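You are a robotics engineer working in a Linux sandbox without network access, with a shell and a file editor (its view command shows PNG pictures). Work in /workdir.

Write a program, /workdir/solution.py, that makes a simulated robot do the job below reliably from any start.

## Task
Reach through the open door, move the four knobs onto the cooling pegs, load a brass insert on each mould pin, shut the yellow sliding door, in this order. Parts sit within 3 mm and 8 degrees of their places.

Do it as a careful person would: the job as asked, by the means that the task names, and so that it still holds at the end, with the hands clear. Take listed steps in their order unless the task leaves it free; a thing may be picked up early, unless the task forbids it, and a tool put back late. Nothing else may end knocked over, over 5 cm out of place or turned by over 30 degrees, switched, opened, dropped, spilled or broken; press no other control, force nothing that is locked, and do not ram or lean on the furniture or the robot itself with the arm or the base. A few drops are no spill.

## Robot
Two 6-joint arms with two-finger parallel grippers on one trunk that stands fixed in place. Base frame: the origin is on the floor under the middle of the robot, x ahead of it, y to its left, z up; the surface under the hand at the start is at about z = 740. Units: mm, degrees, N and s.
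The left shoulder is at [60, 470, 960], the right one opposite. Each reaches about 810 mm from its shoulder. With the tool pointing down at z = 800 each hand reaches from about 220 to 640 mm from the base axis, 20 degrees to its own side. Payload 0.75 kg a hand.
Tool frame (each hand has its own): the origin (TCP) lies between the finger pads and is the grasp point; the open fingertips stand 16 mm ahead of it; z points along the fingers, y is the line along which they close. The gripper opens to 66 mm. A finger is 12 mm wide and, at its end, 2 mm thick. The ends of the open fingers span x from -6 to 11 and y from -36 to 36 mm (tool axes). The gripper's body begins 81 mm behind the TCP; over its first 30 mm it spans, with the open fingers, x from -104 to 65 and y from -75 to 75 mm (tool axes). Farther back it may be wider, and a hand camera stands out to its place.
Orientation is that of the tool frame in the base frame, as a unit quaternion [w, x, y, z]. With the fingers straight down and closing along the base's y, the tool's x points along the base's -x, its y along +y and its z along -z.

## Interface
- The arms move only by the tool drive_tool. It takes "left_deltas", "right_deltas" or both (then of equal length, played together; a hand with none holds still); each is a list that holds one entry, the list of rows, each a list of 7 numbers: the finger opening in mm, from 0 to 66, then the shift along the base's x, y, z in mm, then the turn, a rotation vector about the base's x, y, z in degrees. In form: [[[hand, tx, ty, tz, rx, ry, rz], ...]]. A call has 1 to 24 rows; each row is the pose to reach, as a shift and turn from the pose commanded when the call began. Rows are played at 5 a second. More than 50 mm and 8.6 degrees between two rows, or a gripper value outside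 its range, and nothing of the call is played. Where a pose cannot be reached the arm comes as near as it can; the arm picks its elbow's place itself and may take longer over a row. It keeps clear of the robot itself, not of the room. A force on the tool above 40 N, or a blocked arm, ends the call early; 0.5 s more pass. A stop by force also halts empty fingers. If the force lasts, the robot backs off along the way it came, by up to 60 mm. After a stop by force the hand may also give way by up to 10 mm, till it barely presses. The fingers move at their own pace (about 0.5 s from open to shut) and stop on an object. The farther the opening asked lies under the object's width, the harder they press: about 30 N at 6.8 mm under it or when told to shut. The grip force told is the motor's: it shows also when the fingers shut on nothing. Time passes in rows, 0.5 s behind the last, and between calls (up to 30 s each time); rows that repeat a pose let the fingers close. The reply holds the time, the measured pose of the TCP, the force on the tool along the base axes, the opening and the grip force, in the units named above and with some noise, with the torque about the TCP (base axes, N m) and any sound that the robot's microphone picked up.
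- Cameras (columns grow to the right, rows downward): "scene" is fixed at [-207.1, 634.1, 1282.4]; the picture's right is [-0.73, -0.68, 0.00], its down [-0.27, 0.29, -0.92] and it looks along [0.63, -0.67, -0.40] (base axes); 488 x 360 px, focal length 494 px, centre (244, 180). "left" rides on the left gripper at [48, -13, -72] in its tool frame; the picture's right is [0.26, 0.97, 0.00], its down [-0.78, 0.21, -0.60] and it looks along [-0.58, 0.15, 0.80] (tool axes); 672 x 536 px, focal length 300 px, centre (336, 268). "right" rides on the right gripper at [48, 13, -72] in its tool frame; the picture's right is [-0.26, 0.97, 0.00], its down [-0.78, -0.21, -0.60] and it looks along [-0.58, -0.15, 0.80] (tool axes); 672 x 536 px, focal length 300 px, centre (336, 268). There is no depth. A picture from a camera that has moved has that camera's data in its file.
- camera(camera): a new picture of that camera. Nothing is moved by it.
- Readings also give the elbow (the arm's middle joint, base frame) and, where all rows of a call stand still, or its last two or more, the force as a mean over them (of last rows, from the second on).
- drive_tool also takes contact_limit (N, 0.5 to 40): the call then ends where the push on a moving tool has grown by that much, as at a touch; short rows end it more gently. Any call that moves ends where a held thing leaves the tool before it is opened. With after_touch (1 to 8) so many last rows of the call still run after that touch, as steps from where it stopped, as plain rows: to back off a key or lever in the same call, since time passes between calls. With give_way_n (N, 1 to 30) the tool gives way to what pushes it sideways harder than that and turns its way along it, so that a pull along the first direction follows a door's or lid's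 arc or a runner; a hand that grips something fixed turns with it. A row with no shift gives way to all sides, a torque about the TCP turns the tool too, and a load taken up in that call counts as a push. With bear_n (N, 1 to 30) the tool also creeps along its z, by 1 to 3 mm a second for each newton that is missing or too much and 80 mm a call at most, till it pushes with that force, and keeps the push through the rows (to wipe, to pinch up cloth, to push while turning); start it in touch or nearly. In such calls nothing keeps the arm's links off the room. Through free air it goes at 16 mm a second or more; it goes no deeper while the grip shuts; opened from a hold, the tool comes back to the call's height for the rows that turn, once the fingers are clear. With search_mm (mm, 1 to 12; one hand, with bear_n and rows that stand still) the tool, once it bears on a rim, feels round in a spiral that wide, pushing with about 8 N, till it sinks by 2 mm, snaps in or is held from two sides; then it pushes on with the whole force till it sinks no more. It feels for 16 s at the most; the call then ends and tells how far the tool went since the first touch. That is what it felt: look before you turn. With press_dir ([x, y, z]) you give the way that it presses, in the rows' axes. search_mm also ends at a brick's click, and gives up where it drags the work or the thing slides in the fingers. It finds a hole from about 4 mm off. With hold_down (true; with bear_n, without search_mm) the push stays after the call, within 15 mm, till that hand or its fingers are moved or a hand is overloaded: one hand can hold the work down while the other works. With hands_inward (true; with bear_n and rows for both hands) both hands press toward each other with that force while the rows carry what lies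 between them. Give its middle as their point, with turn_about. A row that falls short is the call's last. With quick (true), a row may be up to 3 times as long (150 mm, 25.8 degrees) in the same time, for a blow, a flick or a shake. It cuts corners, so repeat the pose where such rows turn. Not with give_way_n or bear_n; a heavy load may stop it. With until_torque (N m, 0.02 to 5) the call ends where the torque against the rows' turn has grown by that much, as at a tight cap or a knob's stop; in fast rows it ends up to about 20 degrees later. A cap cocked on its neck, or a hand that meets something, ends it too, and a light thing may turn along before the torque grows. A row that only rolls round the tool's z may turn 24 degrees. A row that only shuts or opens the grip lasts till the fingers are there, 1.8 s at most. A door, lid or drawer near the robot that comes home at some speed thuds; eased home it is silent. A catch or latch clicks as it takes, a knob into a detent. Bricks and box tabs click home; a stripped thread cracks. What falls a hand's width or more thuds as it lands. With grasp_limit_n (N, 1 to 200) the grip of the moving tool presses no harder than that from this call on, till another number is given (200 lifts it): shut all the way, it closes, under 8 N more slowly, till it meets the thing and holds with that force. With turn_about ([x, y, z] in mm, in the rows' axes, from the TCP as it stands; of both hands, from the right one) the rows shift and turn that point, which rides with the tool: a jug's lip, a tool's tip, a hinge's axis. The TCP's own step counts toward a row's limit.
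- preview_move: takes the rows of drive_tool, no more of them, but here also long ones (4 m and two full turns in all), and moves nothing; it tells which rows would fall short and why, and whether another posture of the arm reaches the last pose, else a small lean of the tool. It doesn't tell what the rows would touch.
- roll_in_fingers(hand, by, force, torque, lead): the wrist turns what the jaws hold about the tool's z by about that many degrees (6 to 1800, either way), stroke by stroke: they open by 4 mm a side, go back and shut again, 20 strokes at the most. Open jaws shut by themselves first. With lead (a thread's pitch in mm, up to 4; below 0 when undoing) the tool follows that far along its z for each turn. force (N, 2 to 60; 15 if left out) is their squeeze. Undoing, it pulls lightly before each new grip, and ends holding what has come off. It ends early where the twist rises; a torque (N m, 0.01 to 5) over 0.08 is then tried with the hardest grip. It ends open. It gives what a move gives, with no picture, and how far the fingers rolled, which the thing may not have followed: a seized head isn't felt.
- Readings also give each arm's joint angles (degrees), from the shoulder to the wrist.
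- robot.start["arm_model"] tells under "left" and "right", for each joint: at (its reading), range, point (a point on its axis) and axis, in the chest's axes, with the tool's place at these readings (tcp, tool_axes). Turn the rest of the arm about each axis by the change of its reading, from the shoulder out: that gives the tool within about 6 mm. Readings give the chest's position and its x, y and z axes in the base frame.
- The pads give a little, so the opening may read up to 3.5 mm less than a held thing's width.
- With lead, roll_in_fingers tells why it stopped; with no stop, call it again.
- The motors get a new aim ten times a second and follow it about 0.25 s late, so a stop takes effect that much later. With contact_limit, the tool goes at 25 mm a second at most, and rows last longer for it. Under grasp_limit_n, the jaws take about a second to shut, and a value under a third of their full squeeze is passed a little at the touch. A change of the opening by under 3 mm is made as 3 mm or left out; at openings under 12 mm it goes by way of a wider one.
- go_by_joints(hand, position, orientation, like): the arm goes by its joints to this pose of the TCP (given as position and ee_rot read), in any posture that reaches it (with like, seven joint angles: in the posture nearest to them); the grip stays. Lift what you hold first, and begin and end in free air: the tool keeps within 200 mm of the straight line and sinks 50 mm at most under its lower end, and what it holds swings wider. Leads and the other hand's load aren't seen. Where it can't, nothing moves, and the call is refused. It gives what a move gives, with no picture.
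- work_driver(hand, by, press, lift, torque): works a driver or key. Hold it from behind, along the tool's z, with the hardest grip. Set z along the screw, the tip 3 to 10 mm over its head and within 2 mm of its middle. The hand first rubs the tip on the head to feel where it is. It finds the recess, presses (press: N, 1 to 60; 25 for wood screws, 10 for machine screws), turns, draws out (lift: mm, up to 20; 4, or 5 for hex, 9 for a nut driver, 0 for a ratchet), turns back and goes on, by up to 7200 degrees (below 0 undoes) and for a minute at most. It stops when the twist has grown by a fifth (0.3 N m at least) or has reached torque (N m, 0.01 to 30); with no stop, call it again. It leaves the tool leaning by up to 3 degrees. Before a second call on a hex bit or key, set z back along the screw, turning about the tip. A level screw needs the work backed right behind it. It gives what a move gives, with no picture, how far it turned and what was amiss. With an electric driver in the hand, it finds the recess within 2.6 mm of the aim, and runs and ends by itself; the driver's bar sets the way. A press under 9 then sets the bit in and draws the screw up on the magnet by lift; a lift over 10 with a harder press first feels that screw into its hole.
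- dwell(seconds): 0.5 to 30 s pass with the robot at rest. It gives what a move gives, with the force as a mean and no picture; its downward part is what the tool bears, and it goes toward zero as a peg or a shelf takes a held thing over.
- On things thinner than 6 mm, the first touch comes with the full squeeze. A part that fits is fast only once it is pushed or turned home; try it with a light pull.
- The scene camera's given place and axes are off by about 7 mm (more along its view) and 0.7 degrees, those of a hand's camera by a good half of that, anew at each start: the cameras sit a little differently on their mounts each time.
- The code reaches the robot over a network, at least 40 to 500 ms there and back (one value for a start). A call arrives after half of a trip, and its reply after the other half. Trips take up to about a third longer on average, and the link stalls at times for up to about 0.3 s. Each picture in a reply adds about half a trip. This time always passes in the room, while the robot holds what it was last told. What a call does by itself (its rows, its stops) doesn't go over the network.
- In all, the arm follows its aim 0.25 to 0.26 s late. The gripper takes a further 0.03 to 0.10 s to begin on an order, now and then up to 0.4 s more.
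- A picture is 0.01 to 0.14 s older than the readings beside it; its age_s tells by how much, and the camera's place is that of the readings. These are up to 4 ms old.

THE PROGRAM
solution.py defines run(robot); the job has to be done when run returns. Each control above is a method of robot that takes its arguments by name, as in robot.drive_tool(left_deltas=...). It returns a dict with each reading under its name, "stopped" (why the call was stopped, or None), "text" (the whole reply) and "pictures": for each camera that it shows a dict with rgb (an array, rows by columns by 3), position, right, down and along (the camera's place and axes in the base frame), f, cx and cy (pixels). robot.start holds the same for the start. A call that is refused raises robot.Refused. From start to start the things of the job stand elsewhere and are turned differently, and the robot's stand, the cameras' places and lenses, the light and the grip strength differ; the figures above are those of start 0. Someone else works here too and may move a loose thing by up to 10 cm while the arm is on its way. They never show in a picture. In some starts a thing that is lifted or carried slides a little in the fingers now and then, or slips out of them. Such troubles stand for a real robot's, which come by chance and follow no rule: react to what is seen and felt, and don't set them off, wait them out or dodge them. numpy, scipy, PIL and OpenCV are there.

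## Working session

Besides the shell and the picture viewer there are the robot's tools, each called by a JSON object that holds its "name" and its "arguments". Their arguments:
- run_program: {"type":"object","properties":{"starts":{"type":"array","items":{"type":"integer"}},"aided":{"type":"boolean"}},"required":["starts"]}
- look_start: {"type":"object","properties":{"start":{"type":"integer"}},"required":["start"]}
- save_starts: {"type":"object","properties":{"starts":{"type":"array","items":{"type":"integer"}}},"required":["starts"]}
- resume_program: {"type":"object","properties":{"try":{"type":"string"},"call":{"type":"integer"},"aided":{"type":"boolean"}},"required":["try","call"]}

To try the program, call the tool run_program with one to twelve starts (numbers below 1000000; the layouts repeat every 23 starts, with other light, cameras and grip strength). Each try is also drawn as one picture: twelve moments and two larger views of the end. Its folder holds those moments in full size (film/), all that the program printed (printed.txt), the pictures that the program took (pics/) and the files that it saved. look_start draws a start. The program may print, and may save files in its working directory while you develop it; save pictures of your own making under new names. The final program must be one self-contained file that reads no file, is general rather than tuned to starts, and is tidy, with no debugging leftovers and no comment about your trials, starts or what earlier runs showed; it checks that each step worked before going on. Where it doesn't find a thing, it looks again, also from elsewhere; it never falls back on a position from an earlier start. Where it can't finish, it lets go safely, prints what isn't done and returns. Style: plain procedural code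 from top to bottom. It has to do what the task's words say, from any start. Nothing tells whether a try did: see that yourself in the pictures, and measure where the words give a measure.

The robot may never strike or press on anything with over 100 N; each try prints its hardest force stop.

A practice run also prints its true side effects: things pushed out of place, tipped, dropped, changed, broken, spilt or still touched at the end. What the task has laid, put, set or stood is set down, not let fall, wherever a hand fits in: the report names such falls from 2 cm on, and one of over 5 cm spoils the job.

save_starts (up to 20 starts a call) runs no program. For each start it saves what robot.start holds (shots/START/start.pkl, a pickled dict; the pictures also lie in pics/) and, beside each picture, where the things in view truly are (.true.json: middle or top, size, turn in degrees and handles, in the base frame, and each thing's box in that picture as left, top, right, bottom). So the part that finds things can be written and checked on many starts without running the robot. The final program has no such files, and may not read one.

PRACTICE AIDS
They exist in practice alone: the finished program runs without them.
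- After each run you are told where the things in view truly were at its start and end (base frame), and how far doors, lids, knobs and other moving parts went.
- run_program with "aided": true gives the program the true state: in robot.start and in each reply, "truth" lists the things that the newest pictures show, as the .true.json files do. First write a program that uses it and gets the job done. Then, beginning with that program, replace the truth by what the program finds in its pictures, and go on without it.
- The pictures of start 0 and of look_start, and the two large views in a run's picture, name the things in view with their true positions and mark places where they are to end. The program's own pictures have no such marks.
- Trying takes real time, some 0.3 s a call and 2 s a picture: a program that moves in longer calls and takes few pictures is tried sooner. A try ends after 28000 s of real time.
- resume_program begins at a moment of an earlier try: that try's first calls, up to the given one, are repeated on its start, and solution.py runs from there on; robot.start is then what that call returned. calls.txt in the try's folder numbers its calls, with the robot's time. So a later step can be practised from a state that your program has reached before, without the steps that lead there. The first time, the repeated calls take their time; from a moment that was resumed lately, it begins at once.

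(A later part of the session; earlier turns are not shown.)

```bash
cd /workdir; cat src/p1.py
```

```text
"""Take the four knobs off the mould, load a brass insert on each pin and shut the door.

The hand cameras see the machine's edges, which tell both where the machine stands and how far the
arms' readings are off. Every part is looked at again before it is gripped, while it is held and
after it is let go. Lengths are in mm, angles in degrees.
"""
from contextlib import suppress
from itertools import product
from types import SimpleNamespace

import cv2
import numpy as np
from scipy.linalg import block_diag
from scipy.optimize import linear_sum_assignment
from scipy.spatial.transform import Rotation

UP = np.array([0.0, 0.0, 1.0])
HANDS = ("left", "right")
LOG = []
SKEW = lambda pin: 0
NOTE = TRACE = SEEN = SNAP = lambda *a: None

# ---------------------------------------------------------------------------------------------
# The equipment. x and y count from the middle of the mould, z from the floor. Each frame has its
# own shift and turn, which is measured; the machine's carries the others.
# ---------------------------------------------------------------------------------------------
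FRAMES = ("machine", "mould", "cooling", "rack", "door")
TABLE_Z = 740.0
MOULD_Z = 835.0
PLATE_Z = 752.0
DOOR_TRAVEL = 395.0
HANDLE = np.array([-126.2, 235.4, 930.0])
HANDLE_RADIUS, HANDLE_HALF = 8.0, 66.0
DISC_RADIUS = 21.8
PIN_RADIUS, PIN_TOP_RADIUS = 4.0, 2.9
PIN_HEIGHT = {"mould": 15.0, "cooling": 13.8, "rack": 6.8}
PINS = {
    "mould": [(x, y, MOULD_Z) for x in (42.2, -42.2) for y in (43.6, -43.6)],
    "cooling": [(-193.0, -190.0 + 70.0 * k, PLATE_Z) for k in (1.5, 0.5, -0.5, -1.5)],
    "rack": [(-193.0, 170.0 + 50.0 * k, PLATE_Z) for k in (1.5, 0.5, -0.5, -1.5)],
}

SPOTS = [(-130.0, y, TABLE_Z) for y in range(-200, 151, 50)] + [(x, 10.0, TABLE_Z) for x in (-170, -205)]

# Colour mixes (red, green, blue) that are higher inside an outline than outside.
YELLOW = np.array([0.5, 0.5, -1.0])
BLUISH = np.array([-1.0, 0.0, 1.0])
STEEL = np.array([-4.0, 0.0, 4.0])
DARK_STEEL = np.array([1.5, 0.0, -2.5])
BRIGHT = np.array([0.33, 0.34, 0.33])
REDDISH = np.array([1.0, 0.0, 0.0])
BRASS = np.array([1.2, 0.0, -2.0])
GREY = np.column_stack([BRIGHT + 0.3 * REDDISH, 2 * BLUISH, 2 * BLUISH - 0.7 * BRIGHT, -BLUISH])

# name: frame, lowest corner, highest corner, colour of the outline if it serves as a landmark
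BOXES = {
    "table": ("machine", (-330, -1200, 700), (700, 1200, TABLE_Z), None),
    "sill": ("machine", (-92.6, -210, TABLE_Z), (-66, 600, 754), None),
    "bed": ("machine", (-67, -210, TABLE_Z), (440, 210, 779.7), None),
    "slide": ("mould", (-69.5, -97, 783), (69.5, 97, 789.5), None),
    "runners": ("machine", (-66, -91, 779.7), (400, 91, 784.5), None),
    "mould": ("mould", (-63.7, -84.6, 789.5), (62.2, 84.6, MOULD_Z), DARK_STEEL),
    "left panel": ("machine", (-48, 200, 779.7), (402.6, 205, 860.2), YELLOW),
    "right panel": ("machine", (-48, -205, 779.7), (402.6, -200, 860.2), YELLOW),
    "left pane": ("machine", (-48, 202, 866), (440, 205, 1300), None),
    "right pane": ("machine", (-48, -205, 866), (440, -202, 1300), None),
    "left post": ("machine", (-66, 194.8, 779.7), (-48, 210, 1300), YELLOW),
    "right post": ("machine", (-66, -210, 779.7), (-48, -194.8, 1300), YELLOW),
    "top rail": ("machine", (-100, -215, 1275), (-47, 610, 1320), None),
    "press": ("machine", (170, -150, 925), (420, 150, 1300), None),
    "door": ("door", (-85.8, 195.6, 758), (-75.5, 605, 1280), YELLOW),
    "handle foot": ("door", (-126, 227.4, 862), (-86, 243.4, 878), None),
    "handle head": ("door", (-126, 227.4, 982), (-86, 243.4, 998), None),
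    "cooling": ("cooling", (-234.7, -339.6, TABLE_Z), (-165.6, -40.7, PLATE_Z), None),
    "rack": ("rack", (-224.8, 60.5, TABLE_Z), (-175.5, 279.8, PLATE_Z), -BRIGHT),
}
DOOR_BOXES = ("door", "handle", "handle foot", "handle head")
# Of these only the top serves as a landmark, as their sides mirror the table.
TOPS = (("machine", (-92.6, -209.7, 753.6), (-70, 190, 753.6), STEEL),
        ("cooling", (-234.9, -339.8, 750.7), (-165.4, -40.5, PLATE_Z), BLUISH))
# Room kept free for the leaflet stand beside the machine, and the robot's own deck (base frame).
LEAFLET_ROOM = [((-150, -750, 740), (200, -225, 830)), ((-110, -750, 740), (200, -225, 920)),
                ((-50, -750, 740), (200, -225, 1010)), ((-215, -750, 740), (200, -400, 800))]
DECK = ((-220, -620, 780), (178, 620, 833))

# rings: radius and height above the middle along the part's outline; grip_at: height of the grip
KNOB = SimpleNamespace(name="knob", rings=((22, -14), (19, 9), (15.5, 14)), half=14.0, radius=22.0,
                       colour=GREY, likely=0.65, sure=0.85, reversible=False, goal="cooling",
                       opening=58.0, gaps=(22, 47), grip_at=-3.0)
INSERT = SimpleNamespace(name="insert", rings=((7.8, -9), (7.8, 9)), half=9.0, radius=8.0,
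                         colour=BRASS, likely=0.5, sure=0.7, reversible=True, goal="mould",
                         opening=34.0, gaps=(9, 19.5), grip_at=1.2)
BORE_RADIUS, BORE_END = 4.4, 8.6
FLUTES = 16
LEANING = 32.0
EDGE_ERROR = 0.3

# ---------------------------------------------------------------------------------------------
# The hand (tool frame). A finger's y counts outward from its gripping face.
# ---------------------------------------------------------------------------------------------
GRIP_POINT = np.array([3.5, 0.0, 11.0])
FINGER_EDGES = np.array([[(8.6, -0.7, 14.9), (0.1, -0.9, 14.6)],
                         [(-0.1, -0.9, 15.4), (-23.9, 5.6, -52.1)],
                         [(8.6, 0.6, 16.8), (18.5, 20.5, -30.8)]])
FINGER_PIECES = [np.array(p, float) for p in (
    [(8.5, 0, 17), (0, 0, 15.5), (8.5, 2, 17), (0, 2, 15.5), (-29, 8, -50), (-29, 25, -50),
     (17, 6, -33), (18, 19, -33), (15, 8, -55), (15, 25, -55)],
    [(x, y, z) for x, z in ((17, -33), (27, -42), (28, -48), (24, -56), (21, -66), (-29, -50),
                            (-25, -66)) for y in (6, 25)])]
# z, and the spans in x and y there
FINGER_SECTIONS = ((16.5, 0, 8.6, -0.9, 1.2), (11, -1.7, 9.8, -0.5, 3), (4, -4.3, 11.3, 0.2, 5.7),
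                   (-5, -7.6, 13.2, 1.1, 9.3), (-16, -12, 15.5, 2.2, 13.6), (-29, -17, 18, 3.5, 19.5),
                   (-43, -23, 28, 5, 25), (-57, -27, 25, 6, 25))
# Middle and radius: the fingers' rail, the brackets on both sides and the wrist.
BODY_SPHERES = (*((0, y, -88, 28) for y in (-52, -26, 0, 26, 52)), (38, 0, -105, 25),
                (-82, 0, -112, 31), (-45, 0, -128, 26), (0, 0, -125, 38), (0, 0, -160, 38),
                (0, 0, -198, 38))
HOVER = 38.0
DEAR = 10.0
ROUGH = 30.0
RELEASE = 14.0
HANDLE_GRIP = np.array([3.0, 0.0, 5.0])
# The attitudes of the hand to choose from.
YAWS = np.arange(-180.0, 180.0, 10.0)
SKEWS = np.array([-20.0, -10.0, 0.0, 10.0, 20.0])
LEANS = np.arange(-50.0, 81.0, 5.0)
# Half the dead band of each joint, and the joints' range with some room to spare.
PLAY = np.array([0.14, 0.28, 0.32, 0.15, 0.15, 0.15])
JOINT_LOW = np.array([-120.0, -60.0, 28.0, -162.0, 14.0, -164.0])
JOINT_HIGH = np.array([120.0, 66.0, 169.0, 162.0, 118.0, 164.0])


class Setback(Exception):
    """A step did not work and has to be tried again."""


class GiveUp(Exception):
    """A step cannot be done."""


# ---------------------------------------------------------------------------------------------
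# Geometry and kinematics
# ---------------------------------------------------------------------------------------------
def unit(v):
    return v / np.maximum(np.linalg.norm(v, axis=-1, keepdims=True), 1e-9)


def rotation(vector):
    return Rotation.from_rotvec(vector, degrees=True).as_matrix()


def rotation_vector(matrix):
    return Rotation.from_matrix(matrix).as_rotvec(degrees=True)


def about(axis, angle):
    """Rotation matrices about the axis of that index, for an angle or an array of them."""
    angle = np.radians(angle)
    i, j = (axis + 1) % 3, (axis + 2) % 3
    matrix = np.zeros(np.shape(angle) + (3, 3))
    matrix[..., axis, axis] = 1.0
    matrix[..., i, i] = matrix[..., j, j] = np.cos(angle)
    matrix[..., j, i] = np.sin(angle)
    matrix[..., i, j] = -np.sin(angle)
    return matrix


def angle_between(a, b):
    return np.degrees(np.arccos(np.clip(np.sum(unit(a) * unit(b), axis=-1), -1, 1)))


def across(axis):
    """Two unit vectors square to the axis and to each other; the first is level."""
    first = unit(np.cross(UP, axis)) if abs(axis[2]) < 0.9999 else np.array([0.0, 1.0, 0.0])
    return np.array([first, np.cross(axis, first)])


def hand_attitude(yaw, lean):
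    """Tool axes with the fingers closing level and leaning from straight down toward yaw."""
    return about(2, yaw) @ about(1, 180.0 - np.asarray(lean))


def chain(arm, q):
    """Elbow, wrist, TCP and tool axes for one or many sets of the six joint angles."""
    q = np.asarray(q, float)
    swing = about(2, arm.side * q[..., 0])
    elbow = arm.shoulder + (swing @ about(1, q[..., 1] + arm.crook))[..., 2] * arm.lengths[0]
    forearm = swing @ about(1, q[..., 1] + q[..., 2])
    wrist = elbow + forearm[..., 2] * arm.lengths[1]
    axes = (forearm @ about(2, arm.side * q[..., 3]) @ about(1, q[..., 4])
            @ about(2, arm.side * q[..., 5]))
    return elbow, wrist, wrist + axes[..., 2] * arm.lengths[2], axes


def forward(arm, q):
    return chain(arm, q)[2:]


def inverse(arm, position, axes):
    """Joint angles for one or many tool poses, with the elbow up. Out of reach, the elbow is
    straight, which lies outside the joints' range."""
    upper, fore, hand = arm.lengths
    to_wrist = position - axes[..., 2] * hand - arm.shoulder
    heading = np.degrees(np.arctan2(to_wrist[..., 1], to_wrist[..., 0]))
    span = np.linalg.norm(to_wrist, axis=-1)
    aim = angle_between(to_wrist, UP)
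    rise, drop = (np.degrees(np.arccos(np.clip((a * a + span ** 2 - b * b) / (2 * a * span), -1, 1)))
                  for a, b in ((upper, fore), (fore, upper)))
    rest = np.swapaxes(about(2, heading) @ about(1, aim + drop), -1, -2) @ axes
    return np.stack([arm.side * heading, aim - rise - arm.crook, rise + drop + arm.crook,
                     arm.side * np.degrees(np.arctan2(rest[..., 1, 2], rest[..., 0, 2])),
                     np.degrees(np.arccos(np.clip(rest[..., 2, 2], -1, 1))),
                     arm.side * np.degrees(np.arctan2(rest[..., 2, 1], -rest[..., 2, 0]))], axis=-1)


def joints_near(arm, q, position, axes=None):
    """The joint angles nearest to q that give this position and, if given, these axes."""
    for _ in range(2):
        positions, attitudes = forward(arm, q + np.vstack([np.zeros(6), 0.01 * np.eye(6)]))
        misses = position - positions
        if axes is not None:
            misses = np.hstack([misses, 5 * rotation_vector(axes @ np.swapaxes(attitudes, 1, 2))])
        slope = (misses[0] - misses[1:]).T / 0.01
        q = q + np.linalg.solve(slope.T @ slope + 0.01 * np.eye(6), slope.T @ misses[0])
    return q


def picture_axes(picture):
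    return Rotation.from_matrix(np.column_stack([picture[k] for k in ("right", "down", "along")])
                                ).as_matrix()


def take_reading(arm, reply):
    """Note an arm's joints and grip from a reply; the TCP's reading refines the joints'."""
    coarse = np.delete(np.array(reply[arm.name + "_joint angles"], float), 2)
    arm.q = joints_near(arm, coarse, np.array(reply[arm.name + "_position"], float))
    arm.gap = float(reply[arm.name + "_finger_gap"])
    arm.force = np.array(reply[arm.name + "_wrist_force"], float)


def new_arm(start, name):
    model = start["arm_model"][name]
    shoulder, elbow, wrist = (np.array(model["point"][k], float) for k in (1, 3, 5))
    upper = elbow - shoulder
    outward = about(2, -np.sign(shoulder[1]) * model["at"][0])[:, 0]
    arm = SimpleNamespace(
        name=name, side=-np.sign(shoulder[1]), index=12 * HANDS.index(name),
        shoulder=shoulder + np.array(start["chest position"]),
        lengths=np.linalg.norm([upper, wrist - elbow, np.array(model["tcp"]) - wrist], axis=1),
        crook=np.degrees(np.arctan2(upper @ outward, upper[2])) - model["at"][1],
        opening=66.0, held=None, grip=None, parked=False)
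    take_reading(arm, start)
    arm.command = arm.q.copy()
    position, axes = forward(arm, arm.q)
    picture = start["pictures"][name]
    arm.mount = (np.array(picture["position"]) - position) @ axes, axes.T @ picture_axes(picture)
    return arm


# ---------------------------------------------------------------------------------------------
# What is believed about the arms' errors and the equipment's place (a Kalman filter). For each
# arm: six joint offsets, the camera's shift and its turn; for each frame: x, y and turn.
# ---------------------------------------------------------------------------------------------
def new_world(robot):
    arm_spread = [1.0, 1.0, 1.0, 2.5, 2.0, 2.5] + [3.5] * 3 + [0.3] * 3
    frame_spread = [30, 30, 5] + [3, 3, 0.5] + [4, 4, 0.7] * 2 + [1, 6, 0.05]
    return SimpleNamespace(
        robot=robot, arms=[new_arm(robot.start, name) for name in HANDS], parts=[],
        state=np.zeros(39), cov=np.diag(np.square(2 * arm_spread + frame_spread)),
        turn_of=KNOB, knob_lost=False, lost_at=None, searched=False, leaflet_back=0.0, setbacks=0,
        detours=0, random=np.random.default_rng(0))


def frame_slice(frame):
    return slice(24 + 3 * FRAMES.index(frame), 27 + 3 * FRAMES.index(frame))


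def frame_pose(state, frame):
    """Origin and axes of a frame in the base frame."""
    x, y, turn = state[frame_slice("machine")]
    origin, axes = np.array([x, y, 0.0]), about(2, turn)
    if frame != "machine":
        x, y, turn = state[frame_slice(frame)]
        origin, axes = origin + axes @ [x, y, 0.0], axes @ about(2, turn)
    return origin, axes


def placed(state, frame, points):
    origin, axes = frame_pose(state, frame)
    return origin + np.asarray(points, float) @ axes.T


def true_joints(world, arm):
    return arm.q + world.state[arm.index:arm.index + 6]


def tool_pose(world, arm):
    return forward(arm, true_joints(world, arm))


def camera_at(state, view):
    """The camera of a view, with the errors of this state taken out."""
    errors = state[view.arm.index:view.arm.index + 12]
    position, axes = forward(view.arm, view.q + errors[:6])
    return SimpleNamespace(position=position + axes @ (view.arm.mount[0] + errors[6:9]),
                           axes=axes @ rotation(errors[9:]) @ view.arm.mount[1],
                           f=view.f, centre=view.centre, tool=(position, axes))


def slopes(function, x):
    """A function's values at x, and their derivatives."""
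    now = function(x)
    return now, np.array([(function(x + 0.01 * d) - now) / 0.01 for d in np.eye(len(x))]).T


def fit_step(misses, estimate, prior, prior_cov, scale):
    """One robust Gauss-Newton step. misses(x) gives errors in units of their spread; those over
    scale count less and less. Returns the new estimate and its covariance."""
    now, slope = slopes(misses, estimate)
< truncated lines 320-470 >
...tline(camera, corners, count):
    """Points along the outline of a convex body, and the outward normals in the picture."""
    pixels = project(camera, corners)
    hull = cv2.convexHull(pixels.astype(np.float32), returnPoints=False)[:, 0]
    hull = np.append(hull, hull[0])
    run = np.append(0, np.cumsum(np.linalg.norm(np.diff(pixels[hull], axis=0), axis=1)))
    stops = np.linspace(0, run[-1], count, endpoint=False)
    points = np.column_stack([np.interp(stops, run, corners[hull, k]) for k in range(3)])
    pixels = project(camera, points)
    normals = unit(np.roll(pixels, 1, 0) - np.roll(pixels, -1, 0))[:, ::-1] * [1, -1]
    return points, normals * np.sign(np.sum((pixels - pixels.mean(0)) * normals))


def line_outline(camera, start, end, outward, count):
    """Points along a straight edge, and its normals in the picture on the outward side."""
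    points = start + np.outer((np.arange(count) + 0.5) / count, end - start)
    pixels = project(camera, points)
    normals = unit(project(camera, points + unit(end - start)) - pixels)[:, ::-1] * [1, -1]
    side = np.sum((project(camera, points + outward) - pixels) * normals, axis=1)
    return points, normals * np.sign(side)[:, None]


def box_outlines(camera, pose, low, high):
    """The edges of a box between a face that the camera sees and one that it doesn't, except at
    the foot of a wall that it only grazes."""
    origin, axes = pose
    eye = (camera.position - origin) @ axes
    corners = np.array([low, high], float)
    facing = np.array([eye < corners[0], eye > corners[1]])
    for k, a, b in product(range(3), (0, 1), (0, 1)):
        i, j = (k + 1) % 3, (k + 2) % 3
        if facing[a, i] != facing[b, j] and high[k] - low[k] > 25:
            ends, outward = corners.copy(), np.zeros(3)
            ends[:, i], ends[:, j] = corners[a, i], corners[b, j]
            outward[[i, j]] = 2 * a - 1, 2 * b - 1
            before, above = (eye - ends[0])[:2] @ outward[:2], eye[2] - high[2]
            if outward[2] >= 0 or high[2] - low[2] < 3 or before > 0.45 * above:
                yield line_outline(camera, *(origin + ends @ axes.T), axes @ outward,
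                                   int((high[k] - low[k]) / 6))


def landmarks(state, camera):
    """The outlines of the equipment, each as frame, colour, points and normals."""
    marks = [(frame, colour, *edge) for frame, low, high, colour in (*BOXES.values(), *TOPS)
             if colour is not None
             for edge in box_outlines(camera, frame_pose(state, frame), low, high)]
    handle = placed(state, "door", HANDLE)
    marks += [("door", -YELLOW, *line_outline(camera, edge - 48 * UP, edge + 48 * UP, edge - handle, 16))
              for edge in handle + np.outer([-1, 1], HANDLE_RADIUS * across(unit(handle - camera.position))[0])]
    rounds = [("mould", BRIGHT, foot, DISC_RADIUS, 60) for foot in PINS["mould"]]
    rounds += [(frame, REDDISH, foot + UP * PIN_HEIGHT[frame], PIN_TOP_RADIUS, 16)
               for frame in ("cooling", "rack") for foot in PINS[frame]]
    for frame, colour, centre, radius, count in rounds:
        corners = placed(state, frame, circle(np.array(centre), UP, radius))
        if np.all((corners - camera.position) @ camera.axes[:, 2] > 20):
            points, normals = round_outline(camera, corners, count)
            whole = (frame != "mould") | (np.abs((points - placed(state, frame, UP))
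                                                 @ frame_pose(state, frame)[1][:, 0]) < 60.0)
            marks.append((frame, colour, points[whole], normals[whole]))
    return marks


def contrast(inside, outside, colour):
    """How much more of a colour, or of any of several, lies inside than outside, relative to the
    brightness."""
    step = (inside - outside) @ colour
    if colour.ndim == 2:
        step = step.max(axis=-1)
    return step / ((inside + outside) @ BRIGHT / 2 + 25)


def outline_match(view, points, normals, colour, width):
    """For each point from -1 to 1, how well the picture shows an edge there; and which of the
    points lie in the picture."""
    pixels = project(view.camera, points)
    step = contrast(sample(view.rgb, pixels - width * normals),
                    sample(view.rgb, pixels + width * normals), colour)
    return np.clip(step / 0.4, -1, 1), in_picture(view, points)


def edge_steps(view, pixels, normals, colour, reach):
    """Offsets along the normals, in half pixels up to reach, and the step in colour at each."""
    offsets = np.arange(-reach - 2.5, reach + 2.6, 0.5)
    profile = sample(view.rgb, pixels[:, None] + offsets[:, None] * normals[:, None])
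    inside = (profile[:, :-8] + profile[:, 1:-7] + profile[:, 2:-6] + profile[:, 3:-5]) / 4
    outside = (profile[:, 5:-3] + profile[:, 6:-2] + profile[:, 7:-1] + profile[:, 8:]) / 4
    level = profile.mean(1, keepdims=True)
    return offsets[4:-4], contrast(level + (inside - outside) / 2, level - (inside - outside) / 2, colour)


def find_edges(view, pixels, normals, colour, reach):
    """The best edge within reach along each normal: its pixel, and whether there is one."""
    offsets, steps = edge_steps(view, pixels, normals, colour, reach)
    best = 1 + np.argmax((steps * np.exp(-0.5 * (offsets / reach) ** 2))[:, 1:-1], axis=1)
    rows = np.arange(len(pixels))
    for _ in range(2):
        climb = np.sign(steps[rows, best + 1] - steps[rows, best - 1]).astype(int)
        best = np.clip(np.where(steps[rows, best + climb] > steps[rows, best], best + climb, best),
                       1, len(offsets) - 2)
    before, peak, after = (steps[rows, best + k] for k in (-1, 0, 1))
    shift = offsets[best] + 0.25 * (after - before) / np.maximum(2 * peak - before - after, 1e-6)
    return pixels + shift[:, None] * normals, (peak > 0.1) & (peak >= np.maximum(before, after))


# ---------------------------------------------------------------------------------------------
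# Measuring the camera's mount, the arms' errors and the equipment's place
# ---------------------------------------------------------------------------------------------
def finger_outlines(camera, gap):
    """Three edges near the tip of each finger, as points and normals."""
    edges = []
    for side in (-1, 1):
        middle = finger_points(camera, gap, side, np.array([-2.0, 8.0, -15.0]))
        for edge in FINGER_EDGES:
            start, end = finger_points(camera, gap, side, edge)
            edges.append(line_outline(camera, start, end, unit((start + end) / 2 - middle), 20))
    return [np.array(column) for column in zip(*edges)]


def measure_mount(world, views):
    """Find how a camera sits on its hand from where its views show the open fingers. True if
    each of their edges was found."""
    shift = slice(views[0].arm.index + 6, views[0].arm.index + 9)
    camera, gap = camera_at(world.state, views[0]), views[0].gap
    points, normals = (column.reshape(120, -1) for column in finger_outlines(camera, gap))
    best = np.zeros(3)
    for spread, width in ((4.0, 4.0), (1.2, 2.0)):
        tries = best + spread * world.random.normal(size=(4000, 3))
        pixels = project(camera, points - (tries @ camera.tool[1].T)[:, None])
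        steps = [contrast(sample(view.rgb, pixels - width * normals),
                          sample(view.rgb, pixels + width * normals), -BRIGHT) for view in views]
        best = tries[np.argmax(np.clip(steps, -0.3, 0.6).mean((0, 2)))]

    def pixels_for(state):
        camera = camera_at(state, views[0])
        return project(camera, finger_outlines(camera, gap)[0].reshape(-1, 3))

    def misses(state):
        return np.sum((pixels_for(state) - edges) * normals, axis=-1)[found] / 2.5

    estimate = world.state.copy()
    estimate[shift] += best
    for reach in (5.0, 3.0):
        edges, found = (np.array(column) for column in zip(
            *(find_edges(view, pixels_for(estimate), normals, -BRIGHT, reach) for view in views)))
        estimate, cov = fit_step(misses, estimate, world.state, world.cov, reach / 5)
    world.state, world.cov = estimate, cov
    found[found] = np.abs(misses(estimate)) < 0.6
    LOG.append(("wide", found.any(0).reshape(6, -1).mean(1)))
    return found.any(0).reshape(6, -1).mean(1).min() > 0.5


def measure_attitude(world, view):
    """Turn the camera till the picture's straight lines run along the machine's axes."""
    grey = (255 * (view.rgb @ BRIGHT / 255) ** 0.6).astype(np.uint8)
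    lines = cv2.createLineSegmentDetector().detect(grey)[0].reshape(-1, 2, 2) + 0.5
    lengths = np.linalg.norm(lines[:, 0] - lines[:, 1], axis=1)
    lines, weights = lines[lengths > 25], np.minimum(lengths[lengths > 25], 120)

    def planes(state):
        rays = rays_through(camera_at(state, view), lines)
        return unit(np.cross(rays[:, 0], rays[:, 1])) @ frame_pose(state, "machine")[1]

    normals, best = planes(world.state), np.zeros(3)
    for spread, sharpness in (((7, 7, 20), 0.02), ((1.5, 1.5, 1.5), 0.006)):
        tries = best + world.random.uniform(-1, 1, (12000, 3)) * spread
        off = np.abs(rotation(tries) @ normals.T).min(1)
        best = tries[np.argmax(np.exp(-(off / sharpness) ** 2) @ weights)]

    def attitude(state):
        return frame_pose(state, "machine")[1].T @ camera_at(state, view).axes

    seen, estimate = rotation(best) @ attitude(world.state), world.state
    for _ in range(2):
        estimate, cov = fit_step(lambda s: rotation_vector(attitude(s) @ seen.T) / 0.4,
                                 estimate, world.state, world.cov, 1e3)
    world.state, world.cov = estimate, cov


def search_frame(world, views, frame, xs, ys, step):
    """Move a frame to where its outlines fit the views best, near any of these shifts."""
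    index = frame_slice(frame).start
    nearby = np.array(list(product(np.linspace(-step / 2, step / 2, 11), repeat=2)))
    best = (-np.inf, None)
    for node in product(xs, ys):
        state = world.state.copy()
        state[index:index + 2] = node
        shifts = np.pad(nearby, ((0, 0), (0, 1))) @ frame_pose(state, frame)[1].T
        score = np.zeros(len(nearby))
        for view in views:
            for own, colour, points, normals in landmarks(state, view.camera):
                if frame in ("machine", own):
                    match, shown = outline_match(view, points[::2] + shifts[:, None], normals[::2],
                                                 colour, 4.0)
                    score += np.sum((match - 0.2) * shown, axis=1)
        best = max(best, (score.max(), tuple(node + nearby[np.argmax(score)])))
    world.state[index:index + 2] = best[1]


def likeliest_change(world, slope, strengths):
    """The change of state that puts most outline points on edges. slope tells how it moves each
    point along its normal, strengths how strong the edges are there, in steps of half a pixel."""
    root = np.linalg.cholesky(world.cov)
    effects, sizes, directions = np.linalg.svd(slope @ root, full_matrices=False)
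    effects, directions = (effects * sizes)[:, :9], directions[:9]
    stride = np.linalg.norm(effects, axis=0) / np.sqrt(len(effects))
    rows, middle = np.arange(len(strengths)), strengths.shape[1] // 2
    tries = world.random.normal(size=(2500, len(directions))) * world.random.uniform(0, 3.5, (2500, 1))
    for blur in (7.0, 5.0, 3.5, 2.5, 1.8, 1.2):
        kernel = np.exp(-0.5 * (np.arange(-3 * blur, 3 * blur, 0.5) / blur) ** 2)
        merit = np.max([np.roll(strengths, k - len(kernel) // 2, 1) * weight
                        for k, weight in enumerate(kernel)], axis=0)
        columns = np.clip(np.rint(2 * tries @ effects.T).astype(int) + middle, 0, 2 * middle)
        scores = merit[rows, columns].sum(1) - 0.5 * np.square(tries).sum(1)
        best = tries[np.argsort(-scores)[:100]]
        jumps = world.random.normal(size=(1500, len(directions))) * np.minimum(0.3 * blur / stride, 0.6)
        tries = np.vstack([best, np.tile(best, (15, 1)) + jumps])
    LOG.append(("wide", np.round(stride, 1), np.round(best[0], 1)))
    return root @ (best[0] @ directions)


def measure_place(world, view):
    """Fit the equipment's outlines to a view. Returns how many points of each frame fit, and how
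    many should have."""
    drift = np.zeros(len(world.state))
    drift[frame_slice("mould").start:] = [0.2, 0.2, 0.02] * 3 + [0.1, 0.5, 0.0]
    world.cov = world.cov + np.diag(drift ** 2)
    set_camera(world, view)
    obstacles = in_the_way(world, view, keep_free=True)
    marks = landmarks(world.state, view.camera)
    points, normals = (np.concatenate([m[k] for m in marks]) for k in (2, 3))
    owner = np.concatenate([np.full(len(m[2]), k) for k, m in enumerate(marks)])
    shown = in_picture(view, points)
    shown[shown] = in_sight(view.camera.position, obstacles, points[shown])
    points, normals, owner = points[shown], normals[shown], owner[shown]
    frames = np.array([FRAMES.index(m[0]) for m in marks])[owner]

    def poses(state):
        origins, axes = zip(*(frame_pose(state, frame) for frame in FRAMES))
        return np.array(origins)[frames], np.array(axes)[frames]

    origins, axes = poses(world.state)
    local = np.einsum("ni,nij->nj", points - origins, axes)

    def pixels(state):
        origins, axes = poses(state)
        return project(camera_at(state, view), origins + np.einsum("nij,nj->ni", axes, local))

    def by_outline(function, state, reach):
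        return [function(view, pixels(state)[owner == k], normals[owner == k], marks[k][1], reach)
                for k in np.unique(owner)]

    def misses(state):
        return (np.sum((pixels(state) - edges) * normals, axis=1) / spread)[found]

    # The points of one outline share the error of its place in the model.
    shared = EDGE_ERROR * view.f / np.linalg.norm(points - view.camera.position, axis=1)
    spread = np.sqrt(1.0 + np.bincount(owner)[owner] * shared ** 2)
    strengths = np.concatenate([steps for _, steps in by_outline(edge_steps, world.state, 45.0)])
    slope = slopes(lambda state: np.sum(pixels(state) * normals, axis=1), world.state)[1]
    estimate = world.state + likeliest_change(world, slope, np.clip(strengths / 0.35, 0, 1))
    for reach in (5.0, 4.0, 3.0):
        edges, found = (np.concatenate(column) for column in zip(*by_outline(find_edges, estimate, reach)))
        estimate, cov = fit_step(misses, estimate, world.state, world.cov, 0.6 * reach / spread[found])
    world.state, world.cov = estimate, cov
    set_camera(world, view)
    fitting = frames[found][np.abs(misses(estimate)) * spread[found] < 1.0 + 2 * shared[found]]
    view.debug = (pixels(estimate), edges, found, normals, points, owner, marks)
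    return {frame: (int(np.sum(fitting == k)), int(np.sum(frames == k)))
            for k, frame in enumerate(FRAMES)}


def loosen_arm(world, arm, way):
    """An arm's errors change a little as its posture does."""
    joints = np.arange(arm.index, arm.index + 6)
    world.cov[joints, joints] += np.square([0.04, 0.08, 0.08, 0.1, 0.1, 0.1]) * min(way / 60, 2)
```

```bash
cd /workdir; sed -n 318,472p src/p1.py
```

```text
    scale count less and less. Returns the new estimate and its covariance."""
    now, slope = slopes(misses, estimate)
    stiffness = np.linalg.inv(prior_cov)
    step = np.zeros(len(estimate))
    for _ in range(6):
        weighted = slope.T / (1 + ((now + slope @ step) / scale) ** 2) ** 2
        cov = np.linalg.inv(weighted @ slope + stiffness)
        step = cov @ (stiffness @ (prior - estimate) - weighted @ now)
    return estimate + step, cov


# ---------------------------------------------------------------------------------------------
# Distances to the equipment and the parts
# ---------------------------------------------------------------------------------------------
def pin_places(world, frame):
    return placed(world.state, frame, PINS[frame])


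def among(thing, things):
    return any(thing is other for other in things)


def part_cone(part, grown=0.0):
    kind = part.kind
    return part.centre, part.axis, kind.half + grown, kind.radius + grown, kind.rings[1][0] + grown


def solids(world, without=(), extra=(), keep_free=True):
    """All that stands about, except the named boxes and the given parts: boxes (axes, middle along
    them, half size) and cones (middle, axis, half height, radius at the foot and at the top)."""
    poses = {frame: frame_pose(world.state, frame) for frame in FRAMES}
    boxes = [(poses[frame], low, high) for name, (frame, low, high, _) in BOXES.items()
             if name not in without] + [((np.zeros(3), np.eye(3)), *DECK)]
    if keep_free:
        boxes += [(poses["machine"], np.add(low, (world.leaflet_back, 0, 0)), high) for low, high in LEAFLET_ROOM]
    boxes = [(axes, origin @ axes + np.add(high, low) / 2, np.subtract(high, low) / 2)
             for (origin, axes), low, high in boxes]
    cones = [(arm.shoulder - 100 * UP, UP, 120, 70, 70) for arm in world.arms] + list(extra)
    cones += [(foot + UP * height / 2, UP, height / 2, PIN_RADIUS, PIN_RADIUS)
              for frame, height in PIN_HEIGHT.items() if "pins" not in without
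              for foot in pin_places(world, frame)]
    if "handle" not in without:
        cones += [(placed(world.state, "door", HANDLE), UP, HANDLE_HALF, HANDLE_RADIUS, HANDLE_RADIUS)]
    cones += [part_cone(part) for part in world.parts
              if not among(part, [*without, *(arm.held for arm in world.arms)])]
    return [[np.array(column, np.float32) for column in zip(*rows)] for rows in (boxes, cones)]


def cone_distances(cones, points):
    """Signed distances of points (coordinate, cone, point) from their cones."""
    centres, directions, heights, feet, tops = (column.T[..., None] for column in cones)
    along = ((points - centres) * directions).sum(0)
    radius = feet + (tops - feet) * np.clip(0.5 + along / (2 * heights), 0, 1)
    side = np.sqrt(np.maximum(np.square(points - centres).sum(0) - along ** 2, 0)) - radius
    end = np.abs(along) - heights
    return np.hypot(np.maximum(side, 0), np.maximum(end, 0)) + np.minimum(np.maximum(side, end), 0)


def distance_to(obstacles, points):
    """Signed distance from each point to the nearest obstacle."""
    (axes, middles, halves), cones = obstacles
    flat = points.reshape(-1, 3).astype(np.float32).T
    out = np.abs(axes.transpose(2, 0, 1) @ flat - middles.T[..., None]) - halves.T[..., None]
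    boxes = np.sqrt(np.square(np.maximum(out, 0)).sum(0)) + np.minimum(out.max(0), 0)
    return np.minimum(boxes.min(0), cone_distances(cones, flat[:, None]).min(0)).reshape(points.shape[:-1])


def in_sight(eye, obstacles, points):
    """Which points no obstacle hides from an eye."""
    (axes, middles, halves), cones = obstacles
    length = np.linalg.norm(eye - points, axis=1)
    toward = unit(eye - points)
    faces = np.multiply.outer([-1, 1], halves - 0.7) + middles
    crossings = (faces[:, :, None] - points @ axes) / (toward @ axes + 1e-9)
    enter, leave = crossings.min(0).max(-1), crossings.max(0).min(-1)
    seen = ~np.any(np.maximum(enter, 2.5) < np.minimum(leave, length), axis=0)
    nearest = np.einsum("cnk,nk->cn", cones[0][:, None] - points, toward)
    for share in (-1.0, -0.5, 0.0, 0.5, 1.0):
        gone = np.clip(nearest + share * cones[2][:, None], 2.5, length)
        seen &= cone_distances(cones, points.T[:, None] + gone * toward.T[:, None]).min(0) > -0.7
    return seen


def floor_under(world, points):
    """Height of the surface that a part at each of these points would rest on."""
    points = np.asarray(points, float)
    height = np.full(points.shape[:-1], TABLE_Z)
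    for name in ("sill", "bed", "runners", "slide", "mould", "cooling", "rack"):
        frame, low, high, _ = BOXES[name]
        origin, axes = frame_pose(world.state, frame)
        local = (points[..., :2] - origin[:2]) @ axes[:2, :2]
        over = np.all((local >= low[:2]) & (local <= high[:2]), axis=-1)
        height = np.where(over, np.maximum(height, high[2]), height)
    return np.where(points[..., 0] < DECK[1][0], DECK[1][2], height)


# ---------------------------------------------------------------------------------------------
# Pictures: outlines and the edges found along them
# ---------------------------------------------------------------------------------------------
def new_view(arm, picture):
    axes = picture_axes(picture) @ arm.mount[1].T
    q = joints_near(arm, arm.q, np.array(picture["position"]) - axes @ arm.mount[0], axes)
    rgb = np.asarray(picture["rgb"], np.float32)[..., :3]
    return SimpleNamespace(arm=arm, q=q, gap=arm.gap, f=float(picture["f"]),
                           centre=np.array([picture["cx"], picture["cy"]], float),
                           rgb=cv2.GaussianBlur(rgb, (0, 0), 0.7))


def project(camera, points):
    local = (points - camera.position) @ camera.axes
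    return camera.centre + camera.f * local[..., :2] / np.maximum(local[..., 2:], 1.0)


def rays_through(camera, pixels):
    flat = (pixels - camera.centre) / camera.f
    return unit(np.concatenate([flat, np.ones(flat.shape[:-1] + (1,))], axis=-1) @ camera.axes.T)


def sample(image, pixels, mode=cv2.INTER_LINEAR):
    """The image's values at pixels of any shape."""
    flat = np.clip(pixels.reshape(-1, 2) - 0.5, -9, 9999).astype(np.float32)
    values = cv2.remap(image, np.resize(flat, (len(flat) // 500 + 1, 500, 2)), None, mode,
                       borderMode=cv2.BORDER_REPLICATE)
    return values.reshape(-1, *image.shape[2:])[:len(flat)].reshape(pixels.shape[:-1] + image.shape[2:])


def finger_points(camera, gap, side, points):
    position, axes = camera.tool
    return position + ((points + [0, gap / 2, 0]) * [1, side, 1]) @ axes.T


def set_camera(world, view, rim=3):
    """Give the view its camera as now believed, and mark what the fingers leave free."""
    view.camera = camera_at(world.state, view)
    free = np.ones(view.rgb.shape[:2], np.uint8)
    for side, piece in product((-1, 1), FINGER_PIECES):
        corners = project(view.camera, finger_points(view.camera, view.gap, side, piece))
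        cv2.fillConvexPoly(free, cv2.convexHull(np.round(corners).astype(np.int32)), 0)
    free[[0, -1]] = free[:, [0, -1]] = 0
    view.free = cv2.erode(free, np.ones((2 * rim + 1, 2 * rim + 1), np.uint8))


def in_picture(view, points):
    ahead = (points - view.camera.position) @ view.camera.axes[:, 2] > 20
    return ahead & (sample(view.free, project(view.camera, points), cv2.INTER_NEAREST) > 0)


def circle(centre, axis, radius, count=40):
    turn = np.linspace(0, 2 * np.pi, count, endpoint=False)
    return centre + radius * np.column_stack([np.cos(turn), np.sin(turn)]) @ across(axis)


def round_outline(camera, corners, count):
    """Points along the outline of a convex body, and the outward normals in the picture."""
    pixels = project(camera, corners)
```

```bash
cd /workdir; cat src/p2.py
```

```text
# ---------------------------------------------------------------------------------------------
# Finding the knobs and inserts
# ---------------------------------------------------------------------------------------------
def grid(xs, ys):
    return np.stack(np.meshgrid(xs, ys), axis=-1).reshape(-1, 2)


def resting_height(kind, axis):
    """How far above the floor the middle of a part lies."""
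    return max(r * np.hypot(axis[0], axis[1]) - h * axis[2] for r, h in kind.rings)


def postures(kind):
    """The axes with which a part can rest: standing, lying, leaning on a pin and on its head."""
    (foot, low), (top, high) = kind.rings[:2]
    lying = unit(np.array([high - low, 0.0, top - foot]))
    if kind.reversible:
        return [UP, *(about(2, np.arange(0, 180, 22.5)) @ lying)]
    turns = about(2, np.arange(0, 360, 30))
    return [UP, *(turns @ lying), *(turns @ about(1, LEANING) @ UP), -UP]


def likeness(view, kind):
    """For each pixel from 0 to 1, how much its surroundings have the colour of such a part."""
    red, green, blue = np.log(view.rgb + 10).transpose(2, 0, 1)
    if kind is INSERT:
        alike = (green - blue > 0.33) & (green - blue < 1.4) & (red - green > 0.04)
    else:
        alike = (np.abs(red - blue) < 0.25) & (green > np.log(45))
    return cv2.blur(alike.astype(np.float32), (7, 7))


def part_outlines(camera, kind, centre, axis):
    """A part's outline and, if it shows, an insert's bore, each as colour, points and normals."""
    corners = np.concatenate([circle(centre + h * axis, axis, r) for r, h in kind.rings])
    outlines = [(kind.colour, *round_outline(camera, corners, 60))]
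    facing = unit(camera.position - centre) @ axis
    if kind is INSERT and abs(facing) > 0.25:
        bore = circle(centre + np.sign(facing) * BORE_END * axis, axis, BORE_RADIUS)
        outlines.append((-REDDISH, *round_outline(camera, bore, 24)))
    return outlines


def well_placed(view, points):
    """Which points the camera sees from near enough and from well above."""
    sight = points - view.camera.position
    distance = np.linalg.norm(sight, axis=-1)
    return (distance < 480) & (sight @ view.camera.axes[:, 2] > 35) & (-sight[..., 2] > 0.4 * distance)


def resting_on(world, kind, spots, axis):
    """The middles of parts that rest on these spots with this axis."""
    return np.column_stack([spots[:, :2], floor_under(world, spots) + resting_height(kind, axis)])


def rough_scores(view, kind, centres, axis):
    """How well the picture shows a part with this axis at each of these places."""
    camera = view.camera
    scores = np.full(len(centres), -1.0)
    near = sample(view.likeness[kind.name], project(camera, centres)) > 0.15
    near |= ~in_picture(view, centres)
    if near.any():
        sight = centres[near] - camera.position
        first = unit(np.cross(sight, camera.axes[:, 0]))
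        turn = np.linspace(0, 2 * np.pi, 20, endpoint=False)[:, None, None]
        outward = np.cos(turn) * first + np.sin(turn) * unit(np.cross(sight, first))
        radial = unit(outward - (outward @ axis)[..., None] * axis)
        rims = np.array([h * axis + r * radial for r, h in kind.rings])
        farthest = np.argmax(np.sum(rims * outward, axis=-1), axis=0)
        points = centres[near] + np.take_along_axis(rims, farthest[None, ..., None], 0)[0]
        normals = unit(project(camera, points + outward) - project(camera, points))
        match, shown = outline_match(view, points, normals, kind.colour, 2.5)
        scores[near] = np.sum(match * shown, axis=0) / np.maximum(shown.sum(0), 14)
    return scores


def fluting(view, centre, axis):
    """From -1 to 1, how well the brightness round the wall of a knob repeats from flute to flute."""
    wall = np.array([circle(centre + h * axis, axis, 19.7 - 0.13 * h, 8 * FLUTES) for h in (-10, -6, -2, 2, 5)])
    facing = np.sum(unit(wall[2] - centre + 4.6 * axis) * unit(view.camera.position - wall[2]), axis=1)
    shade = np.log(sample(view.rgb, project(view.camera, wall)) @ BRIGHT + 10).mean(0)
    ripple = np.clip(shade - np.mean([np.roll(shade, k) for k in range(-4, 4)], axis=0), -0.15, 0.15)
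    ripple *= np.clip(facing / 0.3, 0, 1) * in_picture(view, wall).all(0)
    return ripple @ np.roll(ripple, 8) / (ripple @ ripple + 0.01)


def fit_part(view, obstacles, kind, centre, axis, spread, reaches):
    """Fit a part to a view, from a guess with the covariance of its shift and turn. The score
    tells how well it fits and shown how much of it is in sight, both from 0 to 1."""
    camera = view.camera
    per_mm = view.f / np.linalg.norm(centre - camera.position)
    estimate, cov = np.zeros(6), spread
    for reach in reaches:
        turn = rotation(estimate[3:])
        outlines = part_outlines(camera, kind, centre + estimate[:3], turn @ axis)
        points, normals = (np.concatenate([o[k] for o in outlines]) for k in (1, 2))
        reach = max(2.0, reach * per_mm)
        edges, found = (np.concatenate(column) for column in zip(
            *(find_edges(view, project(camera, p), n, colour, reach) for colour, p, n in outlines)))
        shown = in_picture(view, points) & in_sight(view.camera.position, obstacles, points)
        offsets = (points - centre - estimate[:3]) @ turn

        def misses(x):
            pixels = project(camera, centre + x[:3] + offsets @ rotation(x[3:]).T)
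            return np.sum((pixels - edges) * normals, axis=1)[found & shown] / 2.0

        estimate, cov = fit_step(misses, estimate, np.zeros(6), spread, reach / 4)
    match = np.concatenate([outline_match(view, p, n, colour, 2.0)[0] for colour, p, n in outlines])
    close = np.zeros(len(points))
    close[found & shown] = np.exp(-(2.0 * misses(estimate) / (0.7 + 0.4 * per_mm)) ** 2)
    merit = np.where(match > 0, match * (0.3 + 0.7 * close), match) * shown
    centre, axis = centre + estimate[:3], rotation(estimate[3:]) @ axis
    inside = centre + 0.55 * (points[:60] - centre)[shown[:60]]
    alike = sample(view.likeness[kind.name], project(camera, inside)).sum() / max(len(inside), 1)
    score = merit[:60].sum() / max(shown[:60].sum(), 30)
    score += fluting(view, centre, axis) if kind is KNOB else merit[60:].sum() / 48
    return SimpleNamespace(kind=kind, centre=centre, axis=axis, cov=cov, shown=shown[:60].mean(),
                           score=score * min(1.0, alike / 0.4), distance=view.f / per_mm, doubt=0,
                           debug=(project(camera, points), edges, found & shown, normals))


def resting_spread(axis):
    """The covariance of a guess at a part that rests on a level surface or leans on something."""
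    if 0.5 < axis[2] < 0.98:
        return np.diag(np.square([3.0, 3.0, 1.5, 7.0, 7.0, 7.0]))
    return np.diag(np.square([3.0, 3.0, 0.3, 0.5, 0.5, 0.5 if abs(axis[2]) > 0.9 else 12.0]))


def best_fit(world, view, obstacles, kind, near, axes):
    """The place near a spot, and the posture among these, that fit the view best."""
    steps = np.linspace(-1, 1, 9) * (3 + kind.radius / 3)
    spots = near[:2] + grid(steps, steps)
    guesses = []
    for axis in axes:
        centres = resting_on(world, kind, spots, axis)
        scores = rough_scores(view, kind, centres, axis)
        guesses.append((scores.max(), centres[np.argmax(scores)], axis))
    guesses[1:] = sorted(guesses[1:], key=lambda guess: -guess[0])[:2]
    fits = [fit_part(view, obstacles, kind, centre, axis, resting_spread(axis), (2.5, 1.5, 1.0))
            for _, centre, axis in guesses]
    return max(fits, key=lambda fit: fit.score * min(1.0, fit.shown + 0.25) + 0.1 * fit.axis[2])


def parts_of(world, kind):
    return [part for part in world.parts if part.kind is kind]


def forget(world, part):
    """A part is no longer where it was; it has to be searched for, beginning there."""
    world.parts = [other for other in world.parts if other is not part]
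    world.lost_at, world.searched = part.centre, False


def in_the_way(world, view, without=(), keep_free=False):
    """The obstacles that may hide something from a view, with what its own hand holds."""
    held = view.arm.held
    extra = [part_cone(held, 1.5)] if held and not among(held, without) else []
    return solids(world, without, extra, keep_free)


def check_part(world, view, part):
    """Measure a known part anew if the view shows it well; doubt it if it isn't there."""
    distance = np.linalg.norm(part.centre - view.camera.position)
    points = part_outlines(view.camera, part.kind, part.centre, part.axis)[0][1]
    if not well_placed(view, part.centre) or in_picture(view, points).mean() < 0.5:
        return
    obstacles = in_the_way(world, view, (part, "pins"))
    shown = np.mean(in_picture(view, points) & in_sight(view.camera.position, obstacles, points))
    if shown < (0.5 if distance < 150 else 0.7):
        return
    fit = best_fit(world, view, obstacles, part.kind, part.centre, [part.axis])
    if fit.score < part.kind.sure and (part.kind is INSERT or world.knob_lost):
        fit = best_fit(world, view, obstacles, part.kind, part.centre, postures(part.kind))
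    LOG.append(("check", view, part.centre, fit))
    if fit.score > part.kind.likely:
        moved = np.linalg.norm(fit.centre - part.centre) > 5 and fit.score > part.kind.sure
        if moved or distance < max(150, 1.2 * part.distance):
            vars(part).update(vars(fit), view=view)
        part.doubt = 0
    elif shown > 0.75:
        part.doubt += 1


def find_parts(world, view, kind, spots, axes):
    """Add the parts of a kind that the view shows on these spots and that aren't known yet."""
    spots = placed(world.state, "machine", np.pad(spots, ((0, 0), (0, 1))))[:, :2]
    centres = np.column_stack([spots, floor_under(world, spots) + kind.half])
    hopeful = well_placed(view, centres) & in_picture(view, centres)
    hopeful &= sample(view.likeness[kind.name], project(view.camera, centres)) > 0.15
    obstacles, centres = in_the_way(world, view, ("pins",)), centres[hopeful]
    centres = centres[distance_to(obstacles, centres + UP * kind.radius) > 0.6 * kind.radius]
    scores = np.max([rough_scores(view, kind, resting_on(world, kind, centres, axis), axis)
                     for axis in axes], axis=0)
    centres, scores = centres[scores > 0.4], scores[scores > 0.4]
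    scores *= in_sight(view.camera.position, obstacles, centres + UP * kind.half)
    for _ in range(14):
        if not scores.any():
            break
        guess = centres[np.argmax(scores)]
        fit = best_fit(world, view, in_the_way(world, view, ("pins",)), kind, guess, axes)
        LOG.append(("find", view, guess, fit))
        apart = all(np.linalg.norm(fit.centre - part.centre) > 0.85 * (kind.radius + part.kind.radius)
                    for part in world.parts)
        real = apart and fit.shown > 0.7 and fit.score > kind.sure
        if real:
            fit.view = view
            world.parts.append(fit)
        scores[np.linalg.norm(centres - guess, axis=1) < kind.radius * (1.7 if real else 0.8)] = 0


def measure_held(world, view):
    """Measure how the held part sits between the fingers; it may have slid, most likely down."""
    arm, part = view.arm, view.arm.held
    position, axes = view.camera.tool
    centre, axis = position + axes @ arm.grip[0], axes @ arm.grip[1]
    whole = SimpleNamespace(**{**vars(view), "free": np.ones_like(view.free)})
    obstacles = in_the_way(world, view, (part, "pins"))
    frame = np.column_stack([unit(np.cross(axes[:, 1], UP)), axes[:, 1], UP])

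    def unlikeliness(centres, tilted):
        return (np.linalg.norm((centres - centre) @ frame / [30, 10, 150], axis=-1)
                + angle_between(tilted, axis) / 150)

    def fit_from(centre, axis, spread):
        spread = block_diag(frame, frame) * spread
        return fit_part(whole, obstacles, part.kind, centre, axis, spread @ spread.T, (1.5, 1.0, 0.7))

    centres = centre + grid(np.arange(-9, 9.1, 1.0), np.arange(-18, 9.1, 0.75)) @ frame[:, ::2].T
    guesses = []
    for tilted in rotation(np.outer(range(-45, 46, 9), axes[:, 1])) @ axis:
        scores = rough_scores(whole, part.kind, centres, tilted) - unlikeliness(centres, tilted)
        guesses.append((scores.max(), centres[np.argmax(scores)], tilted))
    fits = [fit_from(centre, axis, (0.6, 0.7, 1.0, 1.0, 2.0, 1.0))]
    fits += [fit_from(*guess[1:], (1.0, 0.7, 2.0, 1.0, 4.0, 1.0))
             for guess in sorted(guesses, key=lambda guess: -guess[0])[:3]]
    fit = max(fits, key=lambda fit: fit.score - unlikeliness(fit.centre, fit.axis))
    LOG.append(("held", view, centre, fit))
    vars(part).update(vars(fit), view=view)
    arm.grip = (fit.centre - position) @ axes, fit.axis @ axes


def locate(world, view):
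    """Fit the equipment to a view, allowing for greater errors of the arm if need be. True if it
    fits; a view that doesn't changes nothing."""
    state, cov = world.state, world.cov
    for doubt in (0.0, 1.0):
        joints = np.arange(view.arm.index, view.arm.index + 6)
        world.cov[joints, joints] += doubt * np.square([0.3, 0.4, 0.4, 1.0, 1.0, 1.0])
        view.support = measure_place(world, view)
        fitting, shown = np.sum(list(view.support.values()), axis=0)
        if fitting >= 0.45 * shown:
            return True
        world.state, world.cov = state, cov
    return False


def study(world, view):
    """Take from a view all that it tells about the equipment and the parts."""
    origin, axes = frame_pose(world.state, "machine")
    if not locate(world, view):
        raise Setback("the picture does not match the machine")
    for part in world.parts:
        part.centre = placed(world.state, "machine", (part.centre - origin) @ axes)
    view.likeness = {kind.name: likeness(view, kind) for kind in (KNOB, INSERT)}
    if view.arm.held:
        measure_held(world, view)
    for part in sorted(world.parts, key=lambda p: np.linalg.norm(p.centre - view.camera.position)):
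        if not among(part, [arm.held for arm in world.arms]):
            check_part(world, view, part)
    for part in world.parts:
        if part.doubt >= 2:
            forget(world, part)
    if len(parts_of(world, KNOB)) < 4:
        spots = np.vstack([grid(range(-60, 61, 3), range(-81, 82, 3)), np.array(PINS["cooling"])[:, :2]])
        find_parts(world, view, KNOB, spots, [UP])
    if len(parts_of(world, KNOB)) < 4 and world.knob_lost:
        find_parts(world, view, KNOB, grid(range(-320, 200, 4), range(-500, 600, 4)), postures(KNOB))
    find_parts(world, view, INSERT, grid(range(-320, 200, 3), range(-500, 600, 3)), postures(INSERT))
```

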